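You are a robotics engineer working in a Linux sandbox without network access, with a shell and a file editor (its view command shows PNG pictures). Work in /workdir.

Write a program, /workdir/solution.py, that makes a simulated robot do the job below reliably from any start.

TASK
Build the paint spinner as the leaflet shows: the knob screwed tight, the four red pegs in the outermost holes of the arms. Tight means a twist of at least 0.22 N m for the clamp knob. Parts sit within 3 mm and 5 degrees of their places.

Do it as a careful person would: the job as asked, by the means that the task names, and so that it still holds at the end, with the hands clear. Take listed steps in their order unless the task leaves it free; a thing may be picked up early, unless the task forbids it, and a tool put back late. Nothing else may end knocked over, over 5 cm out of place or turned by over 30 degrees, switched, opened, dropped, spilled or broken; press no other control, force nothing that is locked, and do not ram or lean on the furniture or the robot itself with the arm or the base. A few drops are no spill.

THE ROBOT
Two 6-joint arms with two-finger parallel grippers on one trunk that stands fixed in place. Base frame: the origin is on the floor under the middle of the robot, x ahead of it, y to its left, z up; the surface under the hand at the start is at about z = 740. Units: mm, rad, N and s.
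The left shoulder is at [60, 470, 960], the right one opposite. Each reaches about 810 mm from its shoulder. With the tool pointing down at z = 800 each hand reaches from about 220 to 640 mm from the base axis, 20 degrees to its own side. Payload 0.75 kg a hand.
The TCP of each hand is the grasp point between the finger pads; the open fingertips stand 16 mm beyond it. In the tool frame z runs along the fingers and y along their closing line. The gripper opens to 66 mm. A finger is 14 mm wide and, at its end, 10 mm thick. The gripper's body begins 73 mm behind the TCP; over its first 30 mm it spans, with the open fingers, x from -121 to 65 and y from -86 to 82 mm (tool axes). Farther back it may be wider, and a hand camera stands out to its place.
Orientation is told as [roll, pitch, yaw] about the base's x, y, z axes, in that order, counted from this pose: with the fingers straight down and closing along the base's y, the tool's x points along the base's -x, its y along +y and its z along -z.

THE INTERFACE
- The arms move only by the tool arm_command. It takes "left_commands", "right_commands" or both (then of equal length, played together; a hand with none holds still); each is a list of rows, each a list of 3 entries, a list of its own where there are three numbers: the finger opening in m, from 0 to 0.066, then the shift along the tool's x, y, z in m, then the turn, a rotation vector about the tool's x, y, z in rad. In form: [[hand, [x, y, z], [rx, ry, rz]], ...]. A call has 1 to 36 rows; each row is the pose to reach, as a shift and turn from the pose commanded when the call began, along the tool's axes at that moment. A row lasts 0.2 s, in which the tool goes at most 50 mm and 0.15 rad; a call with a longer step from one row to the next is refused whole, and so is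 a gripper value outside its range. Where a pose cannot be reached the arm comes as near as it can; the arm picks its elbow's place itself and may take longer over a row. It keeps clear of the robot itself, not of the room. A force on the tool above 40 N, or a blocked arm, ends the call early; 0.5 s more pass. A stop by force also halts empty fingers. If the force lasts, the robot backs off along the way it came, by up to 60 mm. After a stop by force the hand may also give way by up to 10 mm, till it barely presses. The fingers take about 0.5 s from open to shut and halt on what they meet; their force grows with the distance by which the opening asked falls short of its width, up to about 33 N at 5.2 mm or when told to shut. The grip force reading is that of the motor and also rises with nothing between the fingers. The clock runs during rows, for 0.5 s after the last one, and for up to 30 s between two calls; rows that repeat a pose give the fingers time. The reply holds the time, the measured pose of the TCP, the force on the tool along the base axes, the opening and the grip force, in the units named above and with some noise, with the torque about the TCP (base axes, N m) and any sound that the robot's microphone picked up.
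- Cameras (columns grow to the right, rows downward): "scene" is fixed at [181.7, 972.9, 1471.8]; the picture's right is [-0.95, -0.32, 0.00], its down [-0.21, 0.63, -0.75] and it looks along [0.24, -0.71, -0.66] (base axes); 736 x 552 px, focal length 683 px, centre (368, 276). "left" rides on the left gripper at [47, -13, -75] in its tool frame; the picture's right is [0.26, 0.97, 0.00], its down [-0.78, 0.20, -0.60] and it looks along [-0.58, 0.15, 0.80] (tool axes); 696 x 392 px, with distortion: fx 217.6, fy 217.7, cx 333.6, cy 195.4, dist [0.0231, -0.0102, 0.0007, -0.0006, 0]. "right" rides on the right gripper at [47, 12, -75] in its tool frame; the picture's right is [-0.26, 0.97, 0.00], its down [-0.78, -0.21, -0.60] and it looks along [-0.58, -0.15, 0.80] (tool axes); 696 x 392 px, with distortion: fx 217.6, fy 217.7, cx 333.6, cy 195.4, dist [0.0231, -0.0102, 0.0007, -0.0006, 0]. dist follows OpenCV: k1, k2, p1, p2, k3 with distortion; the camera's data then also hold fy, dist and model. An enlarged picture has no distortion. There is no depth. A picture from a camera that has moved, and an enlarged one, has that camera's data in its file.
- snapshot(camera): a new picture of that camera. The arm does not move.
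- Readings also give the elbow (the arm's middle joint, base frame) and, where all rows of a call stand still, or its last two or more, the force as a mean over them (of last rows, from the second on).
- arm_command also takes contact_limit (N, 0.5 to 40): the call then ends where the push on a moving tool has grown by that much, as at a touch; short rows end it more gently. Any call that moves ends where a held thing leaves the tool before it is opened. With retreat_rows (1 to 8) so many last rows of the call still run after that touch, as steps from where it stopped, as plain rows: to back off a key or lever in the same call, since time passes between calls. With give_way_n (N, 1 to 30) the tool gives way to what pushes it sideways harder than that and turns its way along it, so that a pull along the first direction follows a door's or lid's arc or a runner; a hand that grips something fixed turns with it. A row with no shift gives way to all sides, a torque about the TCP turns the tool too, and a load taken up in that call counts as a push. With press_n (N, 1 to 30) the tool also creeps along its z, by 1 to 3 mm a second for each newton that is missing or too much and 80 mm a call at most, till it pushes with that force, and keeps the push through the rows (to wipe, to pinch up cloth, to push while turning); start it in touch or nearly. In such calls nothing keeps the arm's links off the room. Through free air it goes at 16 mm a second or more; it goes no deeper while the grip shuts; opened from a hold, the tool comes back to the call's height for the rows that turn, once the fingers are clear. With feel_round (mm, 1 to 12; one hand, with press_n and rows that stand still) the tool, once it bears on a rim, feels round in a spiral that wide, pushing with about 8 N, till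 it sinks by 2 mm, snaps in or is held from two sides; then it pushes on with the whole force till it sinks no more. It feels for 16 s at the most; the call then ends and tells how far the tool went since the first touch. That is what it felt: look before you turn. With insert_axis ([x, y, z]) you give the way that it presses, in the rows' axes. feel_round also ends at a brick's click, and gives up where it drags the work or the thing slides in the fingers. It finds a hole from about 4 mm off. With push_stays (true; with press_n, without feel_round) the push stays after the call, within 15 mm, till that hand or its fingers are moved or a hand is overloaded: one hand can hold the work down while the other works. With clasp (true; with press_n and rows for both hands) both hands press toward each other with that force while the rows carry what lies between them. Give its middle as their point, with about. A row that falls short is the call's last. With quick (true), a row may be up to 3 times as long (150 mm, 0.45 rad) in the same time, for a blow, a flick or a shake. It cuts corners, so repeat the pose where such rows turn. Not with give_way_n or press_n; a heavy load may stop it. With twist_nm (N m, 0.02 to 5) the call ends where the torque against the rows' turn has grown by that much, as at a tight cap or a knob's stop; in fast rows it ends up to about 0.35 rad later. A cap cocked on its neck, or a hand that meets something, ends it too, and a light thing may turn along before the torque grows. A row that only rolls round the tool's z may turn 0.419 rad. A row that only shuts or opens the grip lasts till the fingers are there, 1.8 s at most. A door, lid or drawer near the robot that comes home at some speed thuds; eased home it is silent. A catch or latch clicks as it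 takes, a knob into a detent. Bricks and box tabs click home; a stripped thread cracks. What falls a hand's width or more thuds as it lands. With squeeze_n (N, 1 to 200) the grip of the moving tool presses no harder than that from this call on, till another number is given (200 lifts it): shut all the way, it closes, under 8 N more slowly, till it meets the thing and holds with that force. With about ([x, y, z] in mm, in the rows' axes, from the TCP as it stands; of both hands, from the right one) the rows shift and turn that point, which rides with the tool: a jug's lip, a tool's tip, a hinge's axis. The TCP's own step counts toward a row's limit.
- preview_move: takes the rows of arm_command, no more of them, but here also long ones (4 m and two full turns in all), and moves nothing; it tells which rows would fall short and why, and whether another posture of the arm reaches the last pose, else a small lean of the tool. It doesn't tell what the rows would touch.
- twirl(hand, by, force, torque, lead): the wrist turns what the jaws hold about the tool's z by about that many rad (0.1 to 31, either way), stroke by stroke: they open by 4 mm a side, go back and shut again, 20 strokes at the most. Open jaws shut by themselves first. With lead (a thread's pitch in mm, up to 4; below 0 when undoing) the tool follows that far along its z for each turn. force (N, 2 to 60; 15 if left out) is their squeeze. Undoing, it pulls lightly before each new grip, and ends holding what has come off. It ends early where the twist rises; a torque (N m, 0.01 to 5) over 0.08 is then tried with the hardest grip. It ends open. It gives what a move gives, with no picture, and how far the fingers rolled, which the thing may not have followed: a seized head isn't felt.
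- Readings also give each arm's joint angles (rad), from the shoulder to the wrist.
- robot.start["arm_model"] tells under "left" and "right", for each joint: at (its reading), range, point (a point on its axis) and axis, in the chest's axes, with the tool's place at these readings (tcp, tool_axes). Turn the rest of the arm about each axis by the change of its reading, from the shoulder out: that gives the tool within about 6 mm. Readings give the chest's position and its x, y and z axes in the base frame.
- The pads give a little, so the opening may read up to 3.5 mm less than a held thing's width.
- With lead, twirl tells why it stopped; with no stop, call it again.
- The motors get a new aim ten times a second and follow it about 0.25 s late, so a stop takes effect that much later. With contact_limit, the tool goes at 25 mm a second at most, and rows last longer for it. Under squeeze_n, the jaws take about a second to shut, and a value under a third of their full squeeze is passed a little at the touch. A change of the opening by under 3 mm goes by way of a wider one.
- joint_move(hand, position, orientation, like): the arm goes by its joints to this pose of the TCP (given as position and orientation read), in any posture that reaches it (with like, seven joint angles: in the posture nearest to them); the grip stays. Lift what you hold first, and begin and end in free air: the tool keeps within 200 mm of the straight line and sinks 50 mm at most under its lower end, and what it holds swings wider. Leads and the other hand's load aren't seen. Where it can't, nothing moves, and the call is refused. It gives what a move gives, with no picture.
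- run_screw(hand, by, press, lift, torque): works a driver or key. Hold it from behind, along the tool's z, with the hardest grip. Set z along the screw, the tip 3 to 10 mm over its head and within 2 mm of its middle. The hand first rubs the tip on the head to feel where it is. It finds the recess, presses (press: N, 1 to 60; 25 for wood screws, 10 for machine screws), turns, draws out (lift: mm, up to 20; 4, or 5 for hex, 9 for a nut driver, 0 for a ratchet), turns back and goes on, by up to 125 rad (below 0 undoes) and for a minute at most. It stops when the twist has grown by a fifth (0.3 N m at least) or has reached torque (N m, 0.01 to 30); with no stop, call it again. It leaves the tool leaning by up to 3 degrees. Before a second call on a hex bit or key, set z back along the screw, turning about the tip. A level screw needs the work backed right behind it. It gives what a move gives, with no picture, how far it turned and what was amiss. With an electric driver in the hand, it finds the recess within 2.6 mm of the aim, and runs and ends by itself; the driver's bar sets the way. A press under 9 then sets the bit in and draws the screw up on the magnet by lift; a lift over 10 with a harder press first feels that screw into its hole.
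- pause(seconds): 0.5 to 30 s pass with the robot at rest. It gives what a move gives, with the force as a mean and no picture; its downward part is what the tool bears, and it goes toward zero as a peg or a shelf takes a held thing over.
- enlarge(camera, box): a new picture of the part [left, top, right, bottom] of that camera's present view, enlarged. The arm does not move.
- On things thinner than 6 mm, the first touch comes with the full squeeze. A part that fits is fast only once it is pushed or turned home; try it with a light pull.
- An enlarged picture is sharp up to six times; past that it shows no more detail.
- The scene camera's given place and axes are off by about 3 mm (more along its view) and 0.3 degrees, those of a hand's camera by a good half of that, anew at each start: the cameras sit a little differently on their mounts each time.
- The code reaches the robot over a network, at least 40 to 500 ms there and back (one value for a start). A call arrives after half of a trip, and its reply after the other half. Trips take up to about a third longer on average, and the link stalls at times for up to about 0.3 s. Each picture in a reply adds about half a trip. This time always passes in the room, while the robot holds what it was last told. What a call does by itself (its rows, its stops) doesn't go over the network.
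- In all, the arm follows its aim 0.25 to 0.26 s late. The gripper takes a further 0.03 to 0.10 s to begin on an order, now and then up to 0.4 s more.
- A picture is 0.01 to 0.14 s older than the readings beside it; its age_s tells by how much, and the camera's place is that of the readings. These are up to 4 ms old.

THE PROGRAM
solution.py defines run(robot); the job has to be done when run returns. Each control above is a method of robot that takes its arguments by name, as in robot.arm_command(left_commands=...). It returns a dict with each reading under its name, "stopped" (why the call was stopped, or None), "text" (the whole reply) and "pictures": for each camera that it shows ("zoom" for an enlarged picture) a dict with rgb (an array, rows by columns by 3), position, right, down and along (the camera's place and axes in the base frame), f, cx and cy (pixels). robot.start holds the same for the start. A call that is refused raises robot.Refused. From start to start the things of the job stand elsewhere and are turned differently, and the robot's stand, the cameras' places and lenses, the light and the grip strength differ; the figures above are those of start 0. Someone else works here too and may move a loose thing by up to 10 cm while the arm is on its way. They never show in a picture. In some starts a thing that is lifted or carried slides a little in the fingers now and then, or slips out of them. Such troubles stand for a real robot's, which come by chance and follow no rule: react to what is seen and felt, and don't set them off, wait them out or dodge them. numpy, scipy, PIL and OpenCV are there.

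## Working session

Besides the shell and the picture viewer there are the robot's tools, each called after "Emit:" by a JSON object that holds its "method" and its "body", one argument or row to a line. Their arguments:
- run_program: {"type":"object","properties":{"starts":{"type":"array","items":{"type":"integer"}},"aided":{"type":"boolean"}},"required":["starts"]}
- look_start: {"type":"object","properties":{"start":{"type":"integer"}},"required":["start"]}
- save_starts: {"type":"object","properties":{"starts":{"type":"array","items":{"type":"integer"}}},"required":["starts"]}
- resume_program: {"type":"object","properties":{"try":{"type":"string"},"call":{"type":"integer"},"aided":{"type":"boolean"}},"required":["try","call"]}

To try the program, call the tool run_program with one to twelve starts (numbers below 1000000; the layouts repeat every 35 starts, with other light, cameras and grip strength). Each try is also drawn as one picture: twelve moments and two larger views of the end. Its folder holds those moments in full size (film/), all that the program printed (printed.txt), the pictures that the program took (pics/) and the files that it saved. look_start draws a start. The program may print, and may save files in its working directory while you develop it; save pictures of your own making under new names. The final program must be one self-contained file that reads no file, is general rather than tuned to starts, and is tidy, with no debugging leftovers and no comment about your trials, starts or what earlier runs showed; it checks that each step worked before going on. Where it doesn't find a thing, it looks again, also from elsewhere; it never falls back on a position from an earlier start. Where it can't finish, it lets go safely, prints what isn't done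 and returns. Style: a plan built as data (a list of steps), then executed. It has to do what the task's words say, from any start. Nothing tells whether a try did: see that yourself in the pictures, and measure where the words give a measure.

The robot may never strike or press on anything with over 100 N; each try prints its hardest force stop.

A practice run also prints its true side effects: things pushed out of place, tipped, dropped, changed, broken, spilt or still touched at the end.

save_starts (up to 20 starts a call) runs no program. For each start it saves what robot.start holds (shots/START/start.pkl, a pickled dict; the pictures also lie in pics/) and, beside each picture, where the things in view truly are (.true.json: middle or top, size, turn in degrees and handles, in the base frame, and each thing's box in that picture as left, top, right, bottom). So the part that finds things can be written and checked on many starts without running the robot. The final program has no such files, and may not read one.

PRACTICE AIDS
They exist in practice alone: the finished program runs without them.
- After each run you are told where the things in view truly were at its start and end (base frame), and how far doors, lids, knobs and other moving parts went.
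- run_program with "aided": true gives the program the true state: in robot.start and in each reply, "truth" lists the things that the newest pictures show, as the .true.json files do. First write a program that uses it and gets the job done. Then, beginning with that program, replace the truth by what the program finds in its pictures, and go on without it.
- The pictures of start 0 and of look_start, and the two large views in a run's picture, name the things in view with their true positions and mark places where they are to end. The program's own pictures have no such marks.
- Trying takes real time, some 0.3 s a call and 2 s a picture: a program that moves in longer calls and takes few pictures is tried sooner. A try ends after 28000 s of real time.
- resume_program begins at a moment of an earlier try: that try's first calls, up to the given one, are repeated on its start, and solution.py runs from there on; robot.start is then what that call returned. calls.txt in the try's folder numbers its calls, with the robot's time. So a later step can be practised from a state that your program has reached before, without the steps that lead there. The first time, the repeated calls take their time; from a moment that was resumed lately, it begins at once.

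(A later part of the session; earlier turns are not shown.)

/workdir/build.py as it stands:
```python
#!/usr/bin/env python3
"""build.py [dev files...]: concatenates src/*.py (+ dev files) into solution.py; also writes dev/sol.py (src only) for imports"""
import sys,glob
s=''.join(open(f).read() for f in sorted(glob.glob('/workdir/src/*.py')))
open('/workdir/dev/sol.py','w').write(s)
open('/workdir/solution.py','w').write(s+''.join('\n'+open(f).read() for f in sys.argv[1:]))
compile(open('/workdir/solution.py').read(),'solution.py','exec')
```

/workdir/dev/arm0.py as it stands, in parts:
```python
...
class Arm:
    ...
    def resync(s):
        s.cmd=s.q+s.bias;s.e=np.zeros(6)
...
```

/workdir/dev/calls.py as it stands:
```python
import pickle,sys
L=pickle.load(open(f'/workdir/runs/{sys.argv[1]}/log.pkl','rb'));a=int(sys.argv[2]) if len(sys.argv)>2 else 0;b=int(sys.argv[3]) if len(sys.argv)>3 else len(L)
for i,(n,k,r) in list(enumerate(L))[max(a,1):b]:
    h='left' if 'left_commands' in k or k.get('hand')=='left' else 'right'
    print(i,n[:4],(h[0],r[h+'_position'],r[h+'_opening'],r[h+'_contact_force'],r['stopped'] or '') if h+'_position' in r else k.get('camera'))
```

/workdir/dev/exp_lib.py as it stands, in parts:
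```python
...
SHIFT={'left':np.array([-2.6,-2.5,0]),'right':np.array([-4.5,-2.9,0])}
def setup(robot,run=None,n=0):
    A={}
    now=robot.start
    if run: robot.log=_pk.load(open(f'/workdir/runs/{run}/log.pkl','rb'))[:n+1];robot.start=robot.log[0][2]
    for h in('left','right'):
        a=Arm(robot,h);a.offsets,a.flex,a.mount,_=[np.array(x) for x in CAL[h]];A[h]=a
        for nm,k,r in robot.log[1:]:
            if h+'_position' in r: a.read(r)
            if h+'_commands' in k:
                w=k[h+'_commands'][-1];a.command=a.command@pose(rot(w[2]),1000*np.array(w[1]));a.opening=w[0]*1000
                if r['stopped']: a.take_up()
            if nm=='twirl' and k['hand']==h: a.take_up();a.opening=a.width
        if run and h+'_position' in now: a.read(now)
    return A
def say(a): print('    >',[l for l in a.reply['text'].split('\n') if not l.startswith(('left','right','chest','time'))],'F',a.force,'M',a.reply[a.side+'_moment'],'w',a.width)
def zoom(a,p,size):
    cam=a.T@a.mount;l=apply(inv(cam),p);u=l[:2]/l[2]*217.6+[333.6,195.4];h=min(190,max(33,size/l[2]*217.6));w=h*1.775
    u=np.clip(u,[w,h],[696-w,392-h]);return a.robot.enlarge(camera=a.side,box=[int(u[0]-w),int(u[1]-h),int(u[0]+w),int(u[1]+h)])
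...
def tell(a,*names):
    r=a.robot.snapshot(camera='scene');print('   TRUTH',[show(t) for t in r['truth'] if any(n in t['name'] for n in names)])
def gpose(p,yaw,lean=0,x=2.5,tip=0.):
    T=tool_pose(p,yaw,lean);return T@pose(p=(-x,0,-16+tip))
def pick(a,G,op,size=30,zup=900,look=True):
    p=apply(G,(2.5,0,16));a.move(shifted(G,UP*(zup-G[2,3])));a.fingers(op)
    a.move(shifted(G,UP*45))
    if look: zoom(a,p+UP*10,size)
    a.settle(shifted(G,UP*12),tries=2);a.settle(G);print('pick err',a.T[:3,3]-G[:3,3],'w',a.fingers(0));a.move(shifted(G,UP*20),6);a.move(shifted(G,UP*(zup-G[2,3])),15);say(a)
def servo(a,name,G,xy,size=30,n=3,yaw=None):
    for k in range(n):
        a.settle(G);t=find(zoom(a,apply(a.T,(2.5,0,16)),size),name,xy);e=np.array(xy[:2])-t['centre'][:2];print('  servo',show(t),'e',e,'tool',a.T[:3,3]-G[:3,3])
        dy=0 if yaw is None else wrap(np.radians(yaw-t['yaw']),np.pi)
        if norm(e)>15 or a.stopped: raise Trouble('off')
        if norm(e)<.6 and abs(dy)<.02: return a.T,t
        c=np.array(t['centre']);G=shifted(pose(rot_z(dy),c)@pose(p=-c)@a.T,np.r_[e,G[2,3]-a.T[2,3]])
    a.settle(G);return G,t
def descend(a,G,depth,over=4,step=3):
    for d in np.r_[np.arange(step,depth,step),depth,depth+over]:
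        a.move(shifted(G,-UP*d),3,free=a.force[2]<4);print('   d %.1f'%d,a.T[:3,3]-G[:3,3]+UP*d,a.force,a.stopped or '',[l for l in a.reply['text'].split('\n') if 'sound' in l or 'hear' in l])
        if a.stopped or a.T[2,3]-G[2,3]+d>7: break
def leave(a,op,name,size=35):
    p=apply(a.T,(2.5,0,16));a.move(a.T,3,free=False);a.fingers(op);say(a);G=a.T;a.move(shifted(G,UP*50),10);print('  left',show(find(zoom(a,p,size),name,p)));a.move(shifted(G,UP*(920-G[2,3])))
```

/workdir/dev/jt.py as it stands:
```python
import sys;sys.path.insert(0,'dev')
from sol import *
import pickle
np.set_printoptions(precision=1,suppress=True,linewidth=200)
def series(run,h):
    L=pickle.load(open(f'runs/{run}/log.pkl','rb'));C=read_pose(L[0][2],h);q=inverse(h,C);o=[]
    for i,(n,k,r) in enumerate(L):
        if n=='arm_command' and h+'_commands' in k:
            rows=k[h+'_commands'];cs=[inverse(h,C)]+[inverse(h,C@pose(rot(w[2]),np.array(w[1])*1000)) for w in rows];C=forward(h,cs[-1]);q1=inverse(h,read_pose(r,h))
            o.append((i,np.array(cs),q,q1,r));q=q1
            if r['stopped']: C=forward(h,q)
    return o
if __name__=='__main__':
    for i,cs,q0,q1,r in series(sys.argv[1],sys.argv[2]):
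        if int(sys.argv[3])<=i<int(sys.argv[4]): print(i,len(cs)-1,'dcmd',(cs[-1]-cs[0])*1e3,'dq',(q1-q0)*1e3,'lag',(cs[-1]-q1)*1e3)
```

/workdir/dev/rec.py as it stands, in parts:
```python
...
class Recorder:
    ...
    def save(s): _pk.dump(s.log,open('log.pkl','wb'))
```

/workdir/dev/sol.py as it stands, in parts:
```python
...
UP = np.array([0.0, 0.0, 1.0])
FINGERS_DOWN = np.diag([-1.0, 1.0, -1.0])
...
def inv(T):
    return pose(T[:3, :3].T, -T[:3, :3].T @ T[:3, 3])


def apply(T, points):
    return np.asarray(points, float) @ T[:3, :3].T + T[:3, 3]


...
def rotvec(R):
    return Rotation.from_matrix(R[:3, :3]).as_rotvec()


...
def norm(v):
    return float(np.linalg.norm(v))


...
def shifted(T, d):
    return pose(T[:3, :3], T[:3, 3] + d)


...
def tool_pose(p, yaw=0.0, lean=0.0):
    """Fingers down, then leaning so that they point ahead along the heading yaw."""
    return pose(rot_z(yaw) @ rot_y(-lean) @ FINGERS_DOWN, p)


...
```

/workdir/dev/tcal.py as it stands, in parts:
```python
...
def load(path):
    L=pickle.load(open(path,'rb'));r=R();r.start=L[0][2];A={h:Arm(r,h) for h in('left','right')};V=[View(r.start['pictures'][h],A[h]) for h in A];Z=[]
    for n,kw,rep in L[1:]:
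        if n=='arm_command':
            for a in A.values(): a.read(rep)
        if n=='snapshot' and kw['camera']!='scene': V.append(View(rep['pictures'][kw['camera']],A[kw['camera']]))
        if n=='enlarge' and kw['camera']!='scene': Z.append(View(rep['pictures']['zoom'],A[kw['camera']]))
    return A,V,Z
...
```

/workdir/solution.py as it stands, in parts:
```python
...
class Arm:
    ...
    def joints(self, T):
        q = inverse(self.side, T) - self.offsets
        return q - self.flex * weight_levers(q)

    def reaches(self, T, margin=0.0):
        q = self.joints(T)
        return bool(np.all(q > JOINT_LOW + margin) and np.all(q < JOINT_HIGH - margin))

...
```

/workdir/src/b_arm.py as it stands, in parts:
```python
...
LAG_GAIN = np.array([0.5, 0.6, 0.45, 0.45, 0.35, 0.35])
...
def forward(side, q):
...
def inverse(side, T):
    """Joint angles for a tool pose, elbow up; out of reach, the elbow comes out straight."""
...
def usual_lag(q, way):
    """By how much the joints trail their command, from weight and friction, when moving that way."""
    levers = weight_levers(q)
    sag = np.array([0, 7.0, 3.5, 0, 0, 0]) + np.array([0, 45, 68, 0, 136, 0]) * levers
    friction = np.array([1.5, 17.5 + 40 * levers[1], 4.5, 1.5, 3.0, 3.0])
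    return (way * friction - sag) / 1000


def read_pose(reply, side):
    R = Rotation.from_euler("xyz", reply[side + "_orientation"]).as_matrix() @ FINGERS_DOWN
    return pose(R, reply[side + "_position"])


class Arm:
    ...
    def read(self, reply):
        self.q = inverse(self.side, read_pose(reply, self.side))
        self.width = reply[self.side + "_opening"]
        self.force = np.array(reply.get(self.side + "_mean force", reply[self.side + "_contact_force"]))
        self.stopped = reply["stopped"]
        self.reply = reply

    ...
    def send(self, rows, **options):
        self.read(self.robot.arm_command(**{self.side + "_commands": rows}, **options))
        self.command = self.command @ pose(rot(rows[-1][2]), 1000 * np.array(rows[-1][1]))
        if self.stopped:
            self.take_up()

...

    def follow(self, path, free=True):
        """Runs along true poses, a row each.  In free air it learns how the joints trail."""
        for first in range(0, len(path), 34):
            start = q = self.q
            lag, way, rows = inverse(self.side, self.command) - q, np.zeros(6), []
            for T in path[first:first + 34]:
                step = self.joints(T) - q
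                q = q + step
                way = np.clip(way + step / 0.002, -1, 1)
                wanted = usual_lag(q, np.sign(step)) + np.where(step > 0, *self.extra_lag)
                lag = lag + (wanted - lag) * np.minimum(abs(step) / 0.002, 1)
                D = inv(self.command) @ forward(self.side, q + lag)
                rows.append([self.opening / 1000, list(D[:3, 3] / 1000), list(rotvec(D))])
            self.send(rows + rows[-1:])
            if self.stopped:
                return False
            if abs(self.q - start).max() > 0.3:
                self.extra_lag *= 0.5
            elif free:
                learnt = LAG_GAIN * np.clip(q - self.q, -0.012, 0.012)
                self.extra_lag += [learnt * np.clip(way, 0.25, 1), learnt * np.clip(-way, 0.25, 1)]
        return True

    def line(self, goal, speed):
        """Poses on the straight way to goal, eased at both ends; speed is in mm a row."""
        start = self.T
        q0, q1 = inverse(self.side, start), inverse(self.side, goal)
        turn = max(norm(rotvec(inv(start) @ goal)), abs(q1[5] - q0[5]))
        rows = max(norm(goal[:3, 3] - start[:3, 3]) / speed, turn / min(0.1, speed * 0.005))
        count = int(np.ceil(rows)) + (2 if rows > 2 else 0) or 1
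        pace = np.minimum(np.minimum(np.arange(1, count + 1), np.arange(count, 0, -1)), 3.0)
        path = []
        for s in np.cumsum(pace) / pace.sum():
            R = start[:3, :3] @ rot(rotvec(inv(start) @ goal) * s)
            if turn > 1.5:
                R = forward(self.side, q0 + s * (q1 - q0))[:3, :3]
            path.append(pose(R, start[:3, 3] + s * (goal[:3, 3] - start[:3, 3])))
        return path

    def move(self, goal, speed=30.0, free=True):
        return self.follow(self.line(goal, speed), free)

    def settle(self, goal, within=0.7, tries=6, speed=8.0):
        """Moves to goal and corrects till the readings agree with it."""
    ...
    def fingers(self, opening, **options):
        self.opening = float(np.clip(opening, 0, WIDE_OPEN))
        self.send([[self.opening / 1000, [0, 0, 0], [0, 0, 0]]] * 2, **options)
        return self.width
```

Emit:
{"method": "resume_program", "body": {
  "try": "014_start22",
  "call": 136,
  "aided": true
}}

```text
start 22: the program ran to its end; ended at 360 s after 68 calls; force stops 0; side effects: none; picture: runs/016_start22/film.png
truly, at the start (base frame, mm): spinner foot middle [418.0, 199.0, 777.0], turned 79.0 degrees; splash bowl middle [448.0, 453.0, 788.0], turned -88.0 degrees; ball bearing middle [292.0, 62.0, 751.0], turned 134.0 degrees; spinner hub middle [291.0, -19.0, 772.0], turned -11.0 degrees; blue spinner arm middle [470.0, -222.0, 750.0], turned 164.0 degrees; orange spinner arm middle [444.0, -16.0, 752.0], turned 87.0 degrees; carrier peg middle [358.0, 89.0, 766.0], turned -129.0 degrees; carrier peg middle [565.0, 208.0, 766.0], turned 136.0 degrees; carrier peg middle [321.0, -201.0, 766.0], turned -136.0 degrees; carrier peg middle [592.0, 96.0, 766.0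], turned -140.0 degrees; clamp knob middle [271.0, -100.0, 755.0], turned 126.0 degrees; peg holder middle [551.0, -44.0, 753.0], turned -90.0 degrees; spinner board middle [448.0, 247.0, 743.0], turned -90.0 degrees
truly, at the end (base frame, mm): spinner foot middle [418.0, 199.0, 777.0], turned 79.0 degrees; splash bowl middle [418.0, 198.0, 810.0], turned -84.0 degrees; ball bearing middle [418.0, 198.0, 787.0], turned 9.0 degrees; spinner hub middle [418.0, 198.0, 812.0], turned 23.0 degrees; blue spinner arm middle [346.0, -38.0, 752.0], turned -90.0 degrees; orange spinner arm middle [444.0, -16.0, 752.0], turned 87.0 degrees; carrier peg middle [300.0, 300.0, 766.0], turned -130.0 degrees; carrier peg middle [565.0, 208.0, 766.0], turned 136.0 degrees; carrier peg middle [321.0, -201.0, 766.0], turned -136.0 degrees; carrier peg middle [592.0, 96.0, 766.0], turned -140.0 degrees; clamp knob middle [271.0, -100.0, 755.0], turned 126.0 degrees; teal t-shirt middle [300.0, -595.0, 762.0]; spinner board middle [448.0, 247.0, 743.0], turned -90.0 degrees
  servo ('spinner hub', [418.0, 199.0, 841.0], 69.0, 1, [814.0, 868.0]) e [0. 0.] tool [-1.4  0.5 -0.6]
   d 3.0 [-0.8  0.4  0.6] [ 1.1 -0.7  1.5]  []
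   d 6.0 [-1.6  1.3 -1.4] [-3.8  4.2 -1.1]  []
   d 9.0 [ 0.1 -1.   0.7] [-1.9 -0.2  0.8]  []
   d 12.0 [ 0.2 -1.1  0.6] [ 0.6 -0.9  1.6]  []
   d 15.0 [ 0.4 -1.   0.6] [ 0.8 -0.7  1.3]  []
   d 18.0 [ 0.1 -0.6  0.2] [ 0.6 -0.1  0.3]  []
   d 21.0 [ 0.2 -0.5 -0.4] [ 1.  -0.5  0.8]  []
   d 24.0 [ 0.2 -0.3 -0.1] [ 2.1 -1.4  1.3]  []
   d 27.0 [-0.2 -0.  -0.1] [-1.   1.   0.8]  []
   d 28.0 [-0.3 -0.  -0.2] [-1.2  0.3  1.8]  []
   d 31.0 [ 0.  -0.2  2.2] [-0.3 -0.9  9.7]  []
    > [] F [-0.1 -0.2  0.6] M [0.08, 0.1, 0.01] w 65.7
  left ('spinner hub', [418.0, 199.0, 812.0], 69.0, 0, [786.0, 839.0])
46.5
   TRUTH [('spinner hub', [418.0, 198.0, 812.0], 68.0, 0, [786.0, 839.0])]
    > [] F [ 1.2 -1.1  5.8] M [0.22, 0.1, 0.0] w 46.5
    > [] F [-4.   2.8  4.6] M [0.11, -0.07, 0.01] w 46.5
   TRUTH [('spinner foot', [418.0, 199.0, 777.0], 79.0, 0, [746.0, 808.0]), ('splash bowl', [418.0, 198.0, 810.0], -84.0, 0, [768.0, 852.0]), ('spinner hub', [417.0, 198.0, 812.0], 23.0, 0, [786.0, 839.0])]
   TRUTH [('spinner hub', [418.0, 198.0, 812.0], 23.0, 0, [786.0, 839.0])]
pick err [ 0.7 -0.   0. ] w 18.8
    > [] F [ 0.5  0.1 -4.2] M [0.04, -0.17, 0.02] w 18.8
   d 5.0 [-0.3 -1.3 -0.8] [-5.2 -7.3  2.5]  []
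   d 10.0 [1.2 1.1 3.6] [-2.  -3.1  2.3]  []
   d 12.0 [2.  2.3 3.6] [-4.3 -7.3  4.2]  []
    > [] F [-5.2 -8.3  4.3] M [0.6, -0.16, 0.02] w 45.1
  left ('blue spinner arm', [346.0, -38.0, 752.0], -90.0, 0, [746.0, 758.0])
   TRUTH [('spinner hub', [418.0, 198.0, 812.0], 23.0, 0, [786.0, 839.0]), ('blue spinner arm', [346.0, -38.0, 752.0], -90.0, 0, [746.0, 758.0])]
```

```bash
cd /workdir
python3 dev/jt.py 016_start22 left 137 152 | sed 's/  */ /g';  python3 dev/jt.py 016_start22 right 188 202 | sed 's/  */ /g'
```

```text
137 12 dcmd [ 0.4 153.3 77.4 3.5 -176.3 -0.4] dq [ 2. 115.3 76.8 -0.3 -184. -5.6] lag [ 0.3 8.4 2.4 12.5 4.3 -3.4]
138 2 dcmd [ -2.8 -37.3 -2.8 4.9 6.6 -0.2] dq [-0.4 -0.7 1.6 9.5 8.9 3.6] lag [ -2.1 -28.2 -2. 7.9 2.1 -7.2]
139 2 dcmd [-1. -1.3 -6.5 0.9 -3.4 -0.1] dq [ 0.5 -0.6 -6.3 -0.7 1.8 0.9] lag [ -3.6 -28.9 -2.2 9.5 -3.2 -8.2]
140 2 dcmd [-0.6 -0.5 9.3 0.5 -1.6 -1.7] dq [-0.8 -0.9 3.2 1.6 -6.2 -1.7] lag [ -3.4 -28.4 3.9 8.4 1.4 -8.1]
141 2 dcmd [-0.4 5.3 0.7 0.5 4.5 -1.1] dq [-0.8 0.5 4.1 -2.1 4.3 0.4] lag [ -3.1 -23.7 0.4 11. 1.6 -9.6]
142 2 dcmd [ 0.1 -0.8 -8.4 0.1 -2.9 -1.2] dq [-0. -1.1 0.7 0.1 -0.6 -0.1] lag [ -2.9 -23.4 -8.7 11. -0.6 -10.6]
144 2 dcmd [ 0. 37.6 13.6 -0.1 -7.9 0.2] dq [-0.4 1.7 6.4 0.1 -8.1 -0.5] lag [ -2.5 12.5 -1.5 10.9 -0.4 -10. ]
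145 3 dcmd [ 1. 7.3 -4.1 -0.5 -7.6 3.5] dq [-0.4 11.2 -0.1 2.5 -0.9 -1.8] lag [-1.1 8.7 -5.5 7.8 -7.2 -4.7]
146 2 dcmd [ 1.7 3.8 5. -10. -10. 8.7] dq [ 0.4 2.3 -0.6 -5.7 -14.2 1.4] lag [ 0.2 10.2 0. 3.6 -3. 2.6]
147 3 dcmd [ 0.6 5.7 5.2 8.9 -7.7 0.7] dq [-0. 5.3 2.8 0.1 -9.2 8.9] lag [ 0.8 10.5 2.5 12.4 -1.6 -5.5]
148 3 dcmd [ 0.5 5.8 2.9 1.7 -7.2 -11.2] dq [ 0.4 6.6 0.1 -0.1 -4.7 -3.6] lag [ 0.9 9.7 5.3 14.3 -4. -13.1]
149 3 dcmd [ 0.1 5.1 3.7 1.4 -8.2 -1.5] dq [ 0.3 4.9 4.8 0.1 -9.7 0.2] lag [ 0.7 9.9 4.2 15.6 -2.5 -14.7]
150 3 dcmd [-0.6 5.5 2.5 1.4 -7.4 -1.5] dq [ 0.3 6.7 2.3 0.1 -9. 0.2] lag [ -0.2 8.8 4.4 17. -0.8 -16.5]
151 2 dcmd [-1.2 4.9 2.2 1.3 -6.8 -1.6] dq [ 0.4 4.7 2.3 0. -7.1 0.3] lag [ -1.8 8.9 4.3 18.2 -0.6 -18.3]
188 12 dcmd [ 0.6 -177.6 -122. 13.3 288.2 -8.2] dq [ -0.8 -179.5 -123.1 7.8 290.3 -6. ] lag [ 2.3 -34.8 -1.1 -4.3 -2.9 0.9]
189 28 dcmd [ 539.5 215.4 -297.4 -8.8 127.4 -1310.9] dq [ 538.6 174.5 -299.9 -13.2 128.5 -1306.1] lag [ 3.1 6.2 1.3 0.1 -4.1 -3.9]
190 19 dcmd [ 0.7 157.2 145.5 10. -299.8 -1.3] dq [ 2.3 152.5 141.4 6.6 -298.6 -10.4] lag [ 1.5 10.9 5.4 3.6 -5.2 5.2]
191 2 dcmd [-2.2 0.7 0.9 1.8 3.1 7.4] dq [-0.2 4.7 0.2 4. 0.2 7.8] lag [-0.5 6.9 6.1 1.3 -2.4 4.8]
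192 2 dcmd [ -1. -46.7 0.9 -0. 1.5 -0.7] dq [-0.3 -0.6 0.3 -1.2 1.8 3.3] lag [ -1.3 -39.2 6.7 2.5 -2.7 0.8]
193 2 dcmd [-0.4 -2. 0.7 0.6 -3.3 -4.1] dq [ 0.1 -2.2 -0.3 -0.9 -0.2 0.5] lag [ -1.7 -39. 7.7 4. -5.7 -3.8]
195 3 dcmd [ -0.4 55.7 1.3 0.6 -11. -1.4] dq [-0.4 8.3 4.4 0.1 -8.1 -2. ] lag [-1.7 8.4 4.7 4.4 -8.6 -3.2]
196 3 dcmd [ 0.3 8.7 -7.1 0.8 -10.3 -1. ] dq [ -0.4 1.7 -1. 0.9 -14. -3.3] lag [-1. 15.4 -1.4 4.3 -4.9 -0.9]
197 3 dcmd [ 1.1 7.8 -1.1 0.6 -2.6 3.9] dq [ 0.2 5.2 -3. -0.7 -7.4 3.3] lag [-0.2 18. 0.4 5.6 -0.1 -0.4]
198 2 dcmd [ 0. -0. 0. -0. -0. 0.] dq [-0.2 0.7 -1.3 1. 1.2 -0.6] lag [ 0.1 17.3 1.7 4.7 -1.3 0.3]
199 2 dcmd [0. 0. 0. 0. 0. 0.] dq [ 0.2 3.5 -5.3 -0.9 7.2 -0.1] lag [-0.2 13.8 7.1 5.5 -8.5 0.4]
200 8 dcmd [ 0. -132.2 -32.5 0. 111.7 -0.4] dq [ -1. -82.4 -22. -0.5 100.8 4.6] lag [ 0.8 -35.9 -3.4 6.1 2.4 -4.6]
```

```bash
cd /workdir && python3 - <<'E'
s=open('src/b_arm.py').read()
s=s.replace('''    def follow(self''','''    def resync(self):
        """In free air: commands the present pose outright, so that the command is known exactly."""
        T = forward(self.side, self.q + usual_lag(self.q, 0))
        self.read(self.robot.joint_move(
            hand=self.side, position=list(T[:3, 3]), like=list(self.reply[self.side + "_joint angles"]),
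            orientation=list(Rotation.from_matrix(T[:3, :3] @ FINGERS_DOWN).as_euler("xyz"))))
        self.command = T
        self.extra_lag[:] = 0

    def follow(self''')
open('src/b_arm.py','w').write(s)
s=open('dev/exp_lib.py').read()
s=s.replace("            if nm=='twirl'","            if nm=='joint_move' and k['hand']==h: a.command=read_pose({h+'_position':k['position'],h+'_orientation':k['orientation']},h)\n            if nm=='twirl'")
open('dev/exp_lib.py','w').write(s)
E
cat > dev/exp_p3.py <<'E'
def run(robot):
    robot=Recorder(robot)
    try:
        A=setup(robot,'016_start22',204);L,R=A['left'],A['right'];S=SHIFT['left'];SR=SHIFT['right'];C=np.array([418,198.5,0])
        L.resync();say(L);R.resync();tell(L,'hub','blue')
        hy=[t for t in robot.truth if 'hub' in t['name']][0]['yaw'];d=lambda a:np.array([np.cos(np.radians(a)),np.sin(np.radians(a)),0])
        L.move(tool_pose((350,200,930),-1.57))
        G=gpose(S+(346,-38+28,748),-1.57);pick(L,G,40,60)
        G=gpose(S+C+(0,0,748)-28*d(hy),np.radians(hy));L.move(shifted(G,UP*140),15);G,t=servo(L,'blue',shifted(G,UP*99),C,45,yaw=hy,n=4);descend(L,G,t['foot_top_z'][0]-816,2,3);leave(L,36,'blue',60)
        tell(L,'hub','blue');hy=[t for t in robot.truth if 'hub' in t['name']][0]['yaw']
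        G=gpose(S+(442.5,-44,749),np.radians(-93),.3);a=L
        a.move(shifted(G,UP*150));a.fingers(40);a.move(shifted(G,UP*45));zoom(a,np.array([444,-16,756.]),50);a.settle(shifted(G,UP*12),tries=2);a.settle(G);print(a.fingers(0));a.move(shifted(G,UP*6),4);a.move(shifted(G,(0,-30,6)),6);a.move(shifted(G,(0,-30,150)),15);say(a)
        G=gpose(S+C+(0,0,749)+28*d(hy-90),np.radians(hy-90),.3);L.move(shifted(G,UP*140),15);G,t=servo(L,'orange',shifted(G,UP*99),C,45,yaw=hy-90,n=4);descend(L,G,t['foot_top_z'][0]-816,2,3);leave(L,36,'orange',60)
        tell(L,'hub','blue','orange');L.move(gpose(S+C+(0,0,880),-.6));zoom(L,C+UP*825,40);robot.snapshot(camera='left')
    finally: robot.save()
E
tail -1 runs/016_start22/calls.txt; ./build.py dev/rec.py dev/cal22.py dev/exp_lib.py dev/exp_p3.py
```

```text
204 359.6 s snapshot
```

Emit:
{"method": "resume_program", "body": {
  "try": "016_start22",
  "call": 204,
  "aided": true
}}

```text
start 22: the program crashed; ended at 438 s after 48 calls; force stops 0; side effects: none; picture: runs/017_start22/film.png
truly, at the start (base frame, mm): spinner foot middle [418.0, 199.0, 777.0], turned 79.0 degrees; splash bowl middle [448.0, 453.0, 788.0], turned -88.0 degrees; ball bearing middle [292.0, 62.0, 751.0], turned 134.0 degrees; spinner hub middle [291.0, -19.0, 772.0], turned -11.0 degrees; blue spinner arm middle [470.0, -222.0, 750.0], turned 164.0 degrees; orange spinner arm middle [444.0, -16.0, 752.0], turned 87.0 degrees; carrier peg middle [358.0, 89.0, 766.0], turned -129.0 degrees; carrier peg middle [565.0, 208.0, 766.0], turned 136.0 degrees; carrier peg middle [321.0, -201.0, 766.0], turned -136.0 degrees; carrier peg middle [592.0, 96.0, 766.0], turned -140.0 degrees; clamp knob middle [271.0, -100.0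, 755.0], turned 126.0 degrees; peg holder middle [551.0, -44.0, 753.0], turned -90.0 degrees; spinner board middle [448.0, 247.0, 743.0], turned -90.0 degrees
truly, at the end (base frame, mm): splash bowl middle [418.0, 198.0, 810.0], turned -84.0 degrees; spinner hub middle [418.0, 198.0, 812.0], turned 23.0 degrees; blue spinner arm middle [418.0, 199.0, 822.0], turned 23.0 degrees; orange spinner arm middle [444.0, -16.0, 752.0], turned 87.0 degrees; carrier peg middle [300.0, 300.0, 766.0], turned -130.0 degrees; carrier peg middle [565.0, 208.0, 766.0], turned 136.0 degrees; carrier peg middle [321.0, -201.0, 766.0], turned -136.0 degrees; clamp knob middle [271.0, -100.0, 755.0], turned 126.0 degrees; peg holder middle [552.0, -44.0, 753.0], turned -90.0 degrees; teal t-shirt middle [300.0, -595.0, 762.0]; spinner board middle [448.0, 247.0, 743.0], turned -90.0 degrees; spinner leaflet middle [748.0, 202.0, 873.0], turned -89.0 degrees
07, -0.13, 0.02] w 19.1
  servo ('blue spinner arm', [420.0, 199.0, 851.0], 23.0, 0, [844.0, 858.0]) e [-2.  -0.5] tool [0.1 0.1 0.4]
  servo ('blue spinner arm', [418.0, 199.0, 851.0], 23.0, 0, [844.0, 857.0]) e [ 0.  -0.5] tool [-0.1 -0.3  0.1]
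   d 3.0 [-0.9  0.5 -1.1] [-1.4  0.4  0.2]  []
   d 6.0 [-0.3  1.  -0.8] [-3.7  4.3  0.1]  []
   d 9.0 [0.9 0.2 1.9] [-2.7  1.   2.1]  []
   d 12.0 [-0.4 -0.7 -1. ] [ 1.3 -0.4  1.9]  []
   d 15.0 [-0.7 -0.2  0. ] [ 1.4 -1.8  2.2]  []
   d 18.0 [-0.4  0.1 -1.9] [-1.   1.1  1.8]  []
   d 21.0 [ 0.1 -0.2  0.3] [ 2.5 -2.3  1.1]  []
   d 24.0 [ 0.6 -0.1  1.2] [ 0.4 -1.1  1.4]  []
   d 27.0 [-0.4  0.6 -0.2] [-0.1  0.3  1.7]  []
   d 28.0 [-0.5  0.6  0.3] [-1.2 -0.1  0.9]  []
   d 30.0 [ 0.6 -0.1  0.8] [-2.4  1.4  4.7]  []
    > [] F [ 0.4 -0.8  0.1] M [0.14, 0.05, -0.02] w 35.9
  left ('blue spinner arm', [418.0, 199.0, 822.0], 23.0, 0, [816.0, 828.0])
   TRUTH [('spinner hub', [418.0, 198.0, 812.0], 23.0, 0, [786.0, 839.0]), ('blue spinner arm', [418.0, 199.0, 822.0], 23.0, 0, [816.0, 828.0])]
Traceback (most recent call last):
  File "solution.py", line 531, in run
    a.move(shifted(G,UP*150));a.fingers(40);a.move(shifted(G,UP*45));zoom(a,np.array([444,-16,756.]),50);a.settle(shifted(G,UP*12),tries=2);a.settle(G);print(a.fingers(0));a.move(shifted(G,UP*6),4);a.move(shifted(G,(0,-30,6)),6);a.move(shifted(G,(0,-30,150)),15);say(a)
                                            ~~~~~~^^^^^^^^^^^^^^^^^^
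  File "solution.py", line 251, in move
    return self.follow(self.line(goal, speed), free)
           ~~~~~~~~~~~^^^^^^^^^^^^^^^^^^^^^^^^^^^^^^
  File "solution.py", line 224, in follow
    self.send(rows + rows[-1:])
    ~~~~~~~~~^^^^^^^^^^^^^^^^^^
  File "solution.py", line 193, in send
    self.read(self.robot.arm_command(**{self.side + "_commands": rows}, **options))
              ~~~~~~~~~~~~~~~~~~~~~~^^^^^^^^^^^^^^^^^^^^^^^^^^^^^^^^^^^^^^^^^^^^^^
  File "solution.py", line 461, in call
    else: r=getattr(s.r,name)(**kw)
            ~~~~~~~~~~~~~~~~~^^^^^^
Refused: row 3 steps farther than a row can; nothing moved
```

```bash
cd /workdir && python3 dev/calls.py 017_start22 248; python3 dev/jt.py 017_start22 left 250 260 | sed 's/  */ /g'; head -c 900 runs/017_start22/printed.txt; python3 - <<'E'
import pickle
L=pickle.load(open('/workdir/runs/017_start22/log.pkl','rb'));print(L[-2][2]['text'][:700]);print(L[205][1],L[205][2]['text'][:200],L[203][2]['left_position'])
E
```

```text
248 arm_ ('l', [393.4, 185.4, 920.0], 35.9, [0.1, 0.2, -3.8], '')
249 snap scene
250 arm_ ('l', [441.0, -39.3, 909.8], 35.9, [-1.6, 0.2, 1.0], '')
251 arm_ ('l', [439.9, -39.8, 908.5], 39.9, [-2.9, 4.5, -0.2], '')
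250 24 dcmd [ -159.7 798.2 -1305.3 -207.2 321.7 1849.2] dq [ -158.7 761.7 -1304.3 -197.9 320.8 1833.8] lag [ 1.6 -2.1 -6.6 3.8 -1. 6.9]
251 2 dcmd [0. 0. 0. 0. 0. 0.] dq [ 0.5 4.7 -4.6 -7.5 3.5 3.7] lag [ 1.2 -6.8 -2. 11.3 -4.5 3.2]
    > [] F [-2.7  0.1  0.1] M [-0.01, -0.11, 0.03] w 65.5
   TRUTH [('spinner hub', [418.0, 198.0, 812.0], 23.0, 0, [786.0, 839.0]), ('blue spinner arm', [346.0, -40.0, 752.0], -90.0, 0, [746.0, 758.0])]
pick err [-0.   0.6 -0.6] w 19.1
    > [] F [-0.9  0.3 -4.4] M [-0.07, -0.13, 0.02] w 19.1
  servo ('blue spinner arm', [420.0, 199.0, 851.0], 23.0, 0, [844.0, 858.0]) e [-2.  -0.5] tool [0.1 0.1 0.4]
  servo ('blue spinner arm', [418.0, 199.0, 851.0], 23.0, 0, [844.0, 857.0]) e [ 0.  -0.5] tool [-0.1 -0.3  0.1]
   d 3.0 [-0.9  0.5 -1.1] [-1.4  0.4  0.2]  []
   d 6.0 [-0.3  1.  -0.8] [-3.7  4.3  0.1]  []
   d 9.0 [0.9 0.2 1.9] [-2.7  1.   2.1]  []
   d 12.0 [-0.4 -0.7 -1. ] [ 1.3 -0.4  1.9]  []
   d 15.0 [-0.7 -0.2  0. ] [ 1.4 -1.8  2.2]  []
   d 18.0 [-0.4  0.1 -1.9] [-1.   1.1  1.8]  []
   d 21.0 [ 0.1 -0.2  0.3] [ 2.5 -2.3  1.1]  []
   d 24.0 [ 0.6 -0.1  1.2] [ 0.4 -1.1  1.4]  []
   dtime_s: 436.6
left_position: [441.0, -39.3, 909.8]
left_orientation: [0.011, -0.3, -1.576]
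left_contact_force: [-1.6, 0.2, 1.0]
left_moment: [0.15, 0.05, -0.03]
left_opening: 35.9
left_grasp_force: 0.1
left_joint angles: [0.871, 1.105, 0.0, 0.269, 0.185, 1.532, -0.691]
left_elbow: [251.0, 246.3, 1043.2]
right_position: [265.1, -511.4, 1026.8]
right_orientation: [0.079, -0.025, -0.042]
right_contact_force: [0.3, -0.3, 0.3]
right_moment: [0.02, 0.04, 0.01]
right_opening: 45.0
right_grasp_force: 0.0
right_joint angles: [-0.278, -0.499, 0.0, 2.157, 0.084, 1.48, -0.246]
right_elbow: [-28.0, -445.1, 1252.2]
left joints allow a turn about the tool's z of: [2.269, -3.665]
chest position: [-0.2, -0.0
{'hand': 'left', 'position': [np.float64(302.27468610873177), np.float64(453.13648536598646), np.float64(1002.0659621889386)], 'like': [0.072, -0.377, 0.0, 2.15, -0.003, 1.354, 0.099], 'orientation': [np.float64(0.0016124133758200626), np.float64(-0.019843289469543945), np.float64(0.028006174689278785)]} time_s: 359.4
left_position: [301.5, 453.2, 1000.5]
left_orientation: [0.002, -0.014, 0.028]
left_contact_force: [-2.7, 0.1, 0.1]
left_moment: [-0.01, -0.11, 0.03]
left_opening: 65.5
left_grasp_force: [301.1, 452.9, 1001.4]
```

```bash
cd /workdir && cat > tmp/t.py <<'E'
import sys;sys.path.insert(0,'dev')
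exec(open('solution.py').read().split('def run(')[0])
class Rb:
    start={};Refused=Exception
    def arm_command(s,**k): print(np.array([np.r_[np.array(w[1])*1000,np.array(w[2])*1000] for w in k['left_commands']]));raise SystemExit
r=Rb();A=setup(r,'017_start22',251);a=A['left'];G=gpose(SHIFT['left']+(442.5,-44,749),np.radians(-93),.3)
print(a.T[:3,3],G[:3,3],a.reaches(G),a.joints(shifted(G,UP*150))*1e3,a.q*1e3);a.move(shifted(G,UP*45))
E
python3 tmp/t.py
```

```text
[436.5 -39.7 909.8] [440.  -44.2 765. ] True [-871.8 1135.6  197.8 -188.6 1576.   686. ] [-870.5 1098.2  286.1 -191.9 1523.3  694.4]
[[ -2.1   0.7  -4.3 -13.2 -15.4   1.9]
 [  1.9   1.2  11.8 -12.8 -14.9   3.4]
 [ 20.5  -1.4  63.5  16.9  21.6  -3.8]
 [ 27.5  -1.3  87.5  17.   22.9  -2.1]
 [ 32.2  -1.2 103.5  17.1  23.7  -1.2]
 [ 34.5  -1.1 111.5  17.1  24.1  -0.7]
 [ 34.5  -1.1 111.5  17.1  24.1  -0.7]]
```

```bash
cd /workdir && python3 - <<'E'
s=open('src/b_arm.py').read()
a=s.index("    def follow(self");b=s.index("    def line(self")
s=s[:a]+'''    def follow(self, path, free=True):
        """Runs along true poses, a row each.  In free air it learns how the joints trail."""
        start = q = self.q
        aims, way = [inverse(self.side, self.command)], np.zeros(6)
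        lag = aims[0] - q
        for T in path:
            step = self.joints(T) - q
            q = q + step
            way = np.clip(way + step / 0.002, -1, 1)
            wanted = usual_lag(q, np.sign(step)) + np.where(step > 0, *self.extra_lag)
            lag = lag + (wanted - lag) * np.minimum(abs(step) / 0.002, 1)
            D = inv(forward(self.side, aims[-1])) @ forward(self.side, q + lag)
            aims += list(np.linspace(aims[-1], q + lag, 2 + int(max(norm(D[:3, 3]) / 45, norm(rotvec(D)) / 0.13)))[1:])
        aims = aims[1:] + aims[-1:]
        for part in np.array_split(aims, -(-len(aims) // 36)):
            steps = [inv(self.command) @ forward(self.side, aim) for aim in part]
            self.send([[self.opening / 1000, list(D[:3, 3] / 1000), list(rotvec(D))] for D in steps])
            if self.stopped:
                return False
        if abs(self.q - start).max() > 0.3:
            self.extra_lag *= 0.5
        elif free:
            learnt = LAG_GAIN * np.clip(q - self.q, -0.012, 0.012)
            self.extra_lag += [learnt * np.clip(way, 0.25, 1), learnt * np.clip(-way, 0.25, 1)]
        return True

'''+s[b:]
open('src/b_arm.py','w').write(s)
s=open('dev/exp_p3.py').read()
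a=s.index("        L.resync()");b=s.index("        G=gpose(S+(442.5")
s=s[:a]+"        d=lambda a:np.array([np.cos(np.radians(a)),np.sin(np.radians(a)),0])\n        tell(L,'hub','blue');hy=[t for t in robot.truth if 'hub' in t['name']][0]['yaw']\n"+s[b:]
s=s.replace("'016_start22',204","'017_start22',251")
s=s.replace("    finally","""        G=gpose(SR+(271,-100,750),1.2,x=0);R.move(tool_pose((300,-300,950)));pick(R,G,55,30)
        G=gpose(SR+(330,-20,750),1.2,x=0);R.move(shifted(G,UP*135),15);R.settle(shifted(G,UP*8));zoom(R,apply(R.T,(0,0,10)),30);descend(R,shifted(G,UP*8),8,2,4);leave(R,55,'knob',30);R.move(tool_pose((300,-300,950)))
        G=gpose(S+(330,-20,750),-2.0,x=0);pick(L,G,55,30)
        G=gpose(S+C+(0,0,750),-.6,x=0);L.move(shifted(G,UP*140),15);G,t=servo(L,'knob',shifted(G,UP*98),C,30,n=4);descend(L,G,t['foot_top_z'][0]-832,2,2);tell(L,'knob','hub')
    finally""")
open('dev/exp_p3.py','w').write(s)
E
./build.py dev/rec.py dev/cal22.py dev/exp_lib.py dev/exp_p3.py
```

```text
(no output)
```

Emit:
{"method": "resume_program", "body": {
  "try": "017_start22",
  "call": 251,
  "aided": true
}}

```text
start 22: the program crashed; ended at 478 s after 25 calls; force stops 0; side effects: sp arm1 is still touched; picture: runs/018_start22/film.png
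truly, at the start (base frame, mm): spinner foot middle [418.0, 199.0, 777.0], turned 79.0 degrees; splash bowl middle [448.0, 453.0, 788.0], turned -88.0 degrees; ball bearing middle [292.0, 62.0, 751.0], turned 134.0 degrees; spinner hub middle [291.0, -19.0, 772.0], turned -11.0 degrees; blue spinner arm middle [470.0, -222.0, 750.0], turned 164.0 degrees; orange spinner arm middle [444.0, -16.0, 752.0], turned 87.0 degrees; carrier peg middle [358.0, 89.0, 766.0], turned -129.0 degrees; carrier peg middle [565.0, 208.0, 766.0], turned 136.0 degrees; carrier peg middle [321.0, -201.0, 766.0], turned -136.0 degrees; carrier peg middle [592.0, 96.0, 766.0], turned -140.0 degrees; clamp knob middle [271.0, -100.0, 755.0], turned 126.0 degrees; peg holder middle [551.0, -44.0, 753.0], turned -90.0 degrees; spinner board middle [448.0, 247.0, 743.0], turned -90.0 degrees
truly, at the end (base frame, mm): splash bowl middle [418.0, 199.0, 810.0], turned -77.0 degrees; spinner hub middle [418.0, 198.0, 812.0], turned 21.0 degrees; blue spinner arm middle [418.0, 198.0, 822.0], turned 21.0 degrees; orange spinner arm middle [461.0, 98.0, 875.0], turned -67.0 degrees; carrier peg middle [300.0, 300.0, 766.0], turned -130.0 degrees; carrier peg middle [321.0, -201.0, 766.0], turned -136.0 degrees; carrier peg middle [592.0, 96.0, 766.0], turned -140.0 degrees; clamp knob middle [271.0, -100.0, 755.0], turned 126.0 degrees; spinner board middle [448.0, 247.0, 743.0], turned -90.0 degrees; peg holder middle [551.0, -44.0, 753.0], turned -90.0 degrees; teal t-shirt middle [300.0, -595.0, 762.0]; spinner leaflet middle [748.0, 202.0, 873.0], turned -89.0 degrees
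   TRUTH [('spinner hub', [418.0, 199.0, 812.0], 23.0, 0, [786.0, 839.0]), ('blue spinner arm', [418.0, 199.0, 822.0], 23.0, 0, [816.0, 828.0])]
19.0
    > [] F [ 2.  -4.  -3.8] M [-0.22, -0.14, -0.07] w 19.0
  servo ('orange spinner arm', [461.0, 98.0, 875.0], -67.0, 152, [819.0, 930.0]) e [-43.  100.5] tool [-0.3  1.5 -1.2]
Traceback (most recent call last):
  File "solution.py", line 531, in run
    G=gpose(S+C+(0,0,749)+28*d(hy-90),np.radians(hy-90),.3);L.move(shifted(G,UP*140),15);G,t=servo(L,'orange',shifted(G,UP*99),C,45,yaw=hy-90,n=4);descend(L,G,t['foot_top_z'][0]-816,2,3);leave(L,36,'orange',60)
                                                                                             ~~~~~^^^^^^^^^^^^^^^^^^^^^^^^^^^^^^^^^^^^^^^^^^^^^^^^
  File "solution.py", line 512, in servo
    if norm(e)>15 or a.stopped: raise Trouble('off')
                                ^^^^^^^^^^^^^^^^^^^^
<run_path>.Trouble: off
```

```bash
cd /workdir && python3 dev/calls.py 018_start22 257; cat > dev/film.py <<'E'
import cv2,numpy as np,glob,sys
f=sorted(glob.glob(f'/workdir/runs/{sys.argv[1]}/film/*.png'))[int(sys.argv[2]):int(sys.argv[3])];print([x.split('/')[-1] for x in f])
b=[int(x) for x in sys.argv[4:8]] or [80,20,560,380]
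ims=[cv2.resize(cv2.imread(x)[b[1]:b[3],b[0]:b[2]],(440,330)) for x in f]
while len(ims)%3: ims.append(ims[0]*0)
cv2.imwrite('/workdir/tmp/a.png',np.vstack([np.hstack(ims[i:i+3]) for i in range(0,len(ims),3)]))
E
python3 dev/film.py 018_start22 4 10 200 40 480 250
```

```text
257 arm_ ('l', [440.7, -39.1, 762.4], 40.2, [-8.0, 9.6, 2.8], '')
258 arm_ ('l', [441.1, -42.1, 765.5], 40.2, [-2.5, 1.3, -3.1], '')
259 arm_ ('l', [442.4, -43.3, 763.0], 40.2, [-6.6, 8.2, 1.7], '')
260 arm_ ('l', [442.1, -43.0, 762.3], 39.9, [-8.1, 10.2, 3.5], '')
261 arm_ ('l', [444.3, -43.0, 763.2], 39.8, [6.8, -8.7, -1.1], '')
262 arm_ ('l', [443.9, -43.4, 761.9], 40.0, [9.1, -10.6, 0.4], '')
263 arm_ ('l', [440.6, -43.7, 762.8], 40.0, [-9.0, 11.7, 2.4], '')
264 arm_ ('l', [441.4, -44.1, 762.0], 40.0, [-5.6, 6.3, 2.6], '')
265 arm_ ('l', [442.4, -44.8, 761.8], 19.0, [3.1, -4.0, 6.7], '')
266 arm_ ('l', [442.6, -43.6, 768.6], 19.0, [0.7, -2.3, -2.7], '')
267 arm_ ('l', [441.8, -47.9, 765.4], 19.0, [-8.8, 10.3, 0.9], '')
268 arm_ ('l', [429.4, -39.4, 896.0], 19.0, [2.0, -4.0, -3.8], '')
269 arm_ ('l', [433.7, 181.8, 900.8], 15.7, [6.3, -6.6, 0.7], '')
270 arm_ ('l', [434.0, 184.1, 858.7], 15.6, [3.4, -2.2, 5.2], '')
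271 arm_ ('l', [433.0, 183.5, 858.4], 15.6, [7.2, -4.3, 0.4], '')
272 arm_ ('l', [431.5, 181.9, 858.6], 15.6, [1.2, -0.5, -3.7], '')
273 arm_ ('l', [429.9, 179.5, 859.7], 15.6, [0.9, -0.8, -3.7], '')
274 arm_ ('l', [428.4, 176.5, 862.0], 15.6, [3.2, -0.7, -3.3], '')
275 arm_ ('l', [427.5, 174.7, 862.6], 15.6, [2.2, -1.0, -2.3], '')
276 enla left
['04_397s.png', '05_420s.png', '06_420s.png', '07_438s.png', '08_438s.png', '09_464s.png']
```

View /workdir/tmp/a.png

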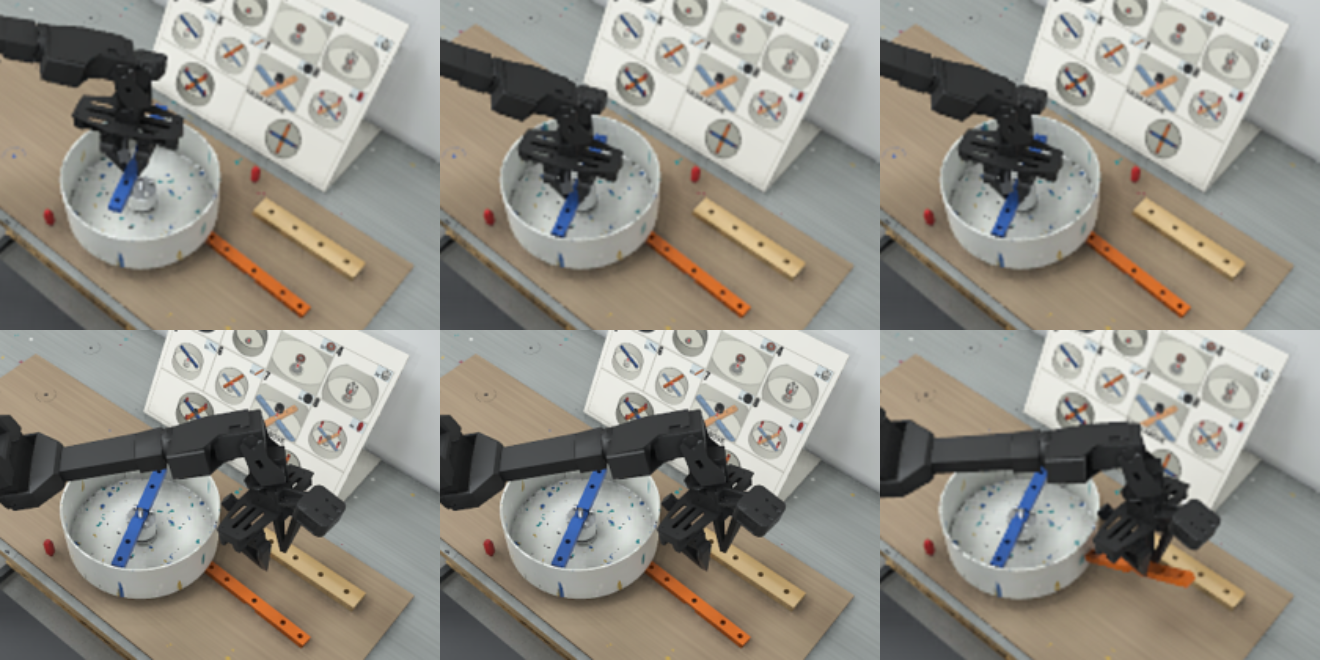

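```bash
cd /workdir
python3 - <<'E'
s=open('dev/exp_p3.py').read()
a=s.index("        G=gpose(S+(442.5");b=s.index("        tell(L,'hub','blue','orange')")
s=s[:a]+'''        L.move(tool_pose((300,450,1000)));a=R;a.move(tool_pose((350,-250,950),1.5));G=gpose(SR+(442.5,-44,748.5),np.radians(87),.15)
        a.move(shifted(G,UP*130));a.fingers(40);a.move(shifted(G,UP*45));zoom(a,np.array([444,-16,756.]),50);a.settle(shifted(G,UP*12),tries=2);a.settle(G);print(a.fingers(0));a.move(shifted(G,UP*6),4);a.move(shifted(G,(0,-40,6)),6);a.move(shifted(G,(0,-40,40)),10);say(a)
        G=gpose(SR+(346,-70,748.5),np.radians(90),.15);a.move(shifted(G,UP*40),15);a.settle(shifted(G,UP*8));descend(a,shifted(G,UP*8),8,2,4);leave(a,40,'orange',60)
        G=gpose(SR+(271,-100,750),1.2,x=0);pick(R,G,55,30)
        G=gpose(SR+(280,0,750),1.2,x=0);R.move(shifted(G,UP*135),15);R.settle(shifted(G,UP*8));zoom(R,apply(R.T,(0,0,10)),30);descend(R,shifted(G,UP*8),8,2,4);leave(R,55,'knob',30);R.move(tool_pose((300,-400,1000)))
        L.move(tool_pose((350,200,930),-1.57));G=gpose(S+(346,-42+28,748),-1.57);pick(L,G,40,60,zup=880)
        G=gpose(S+C+(0,0,748)-28*d(hy-90),np.radians(hy-90));L.move(shifted(G,UP*125),15);G,t=servo(L,'orange',shifted(G,UP*99),C,45,yaw=hy-90,n=4);descend(L,G,t['foot_top_z'][0]-816,2,3);leave(L,36,'orange',60)
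'''+s[b:]
a=s.index("        G=gpose(SR+(271,-100,750),1.2,x=0);R.move(tool_pose((300,-300,950)))");b=s.index("        G=gpose(S+(330,-20,750)")
s=s[:a]+s[b:].replace("(330,-20,750)","(280,0,750)")
s=s.replace("'017_start22',251","'017_start22',248")
open('dev/exp_p3.py','w').write(s)
E
./build.py dev/rec.py dev/cal22.py dev/exp_lib.py dev/exp_p3.py
```

```text
(no output)
```

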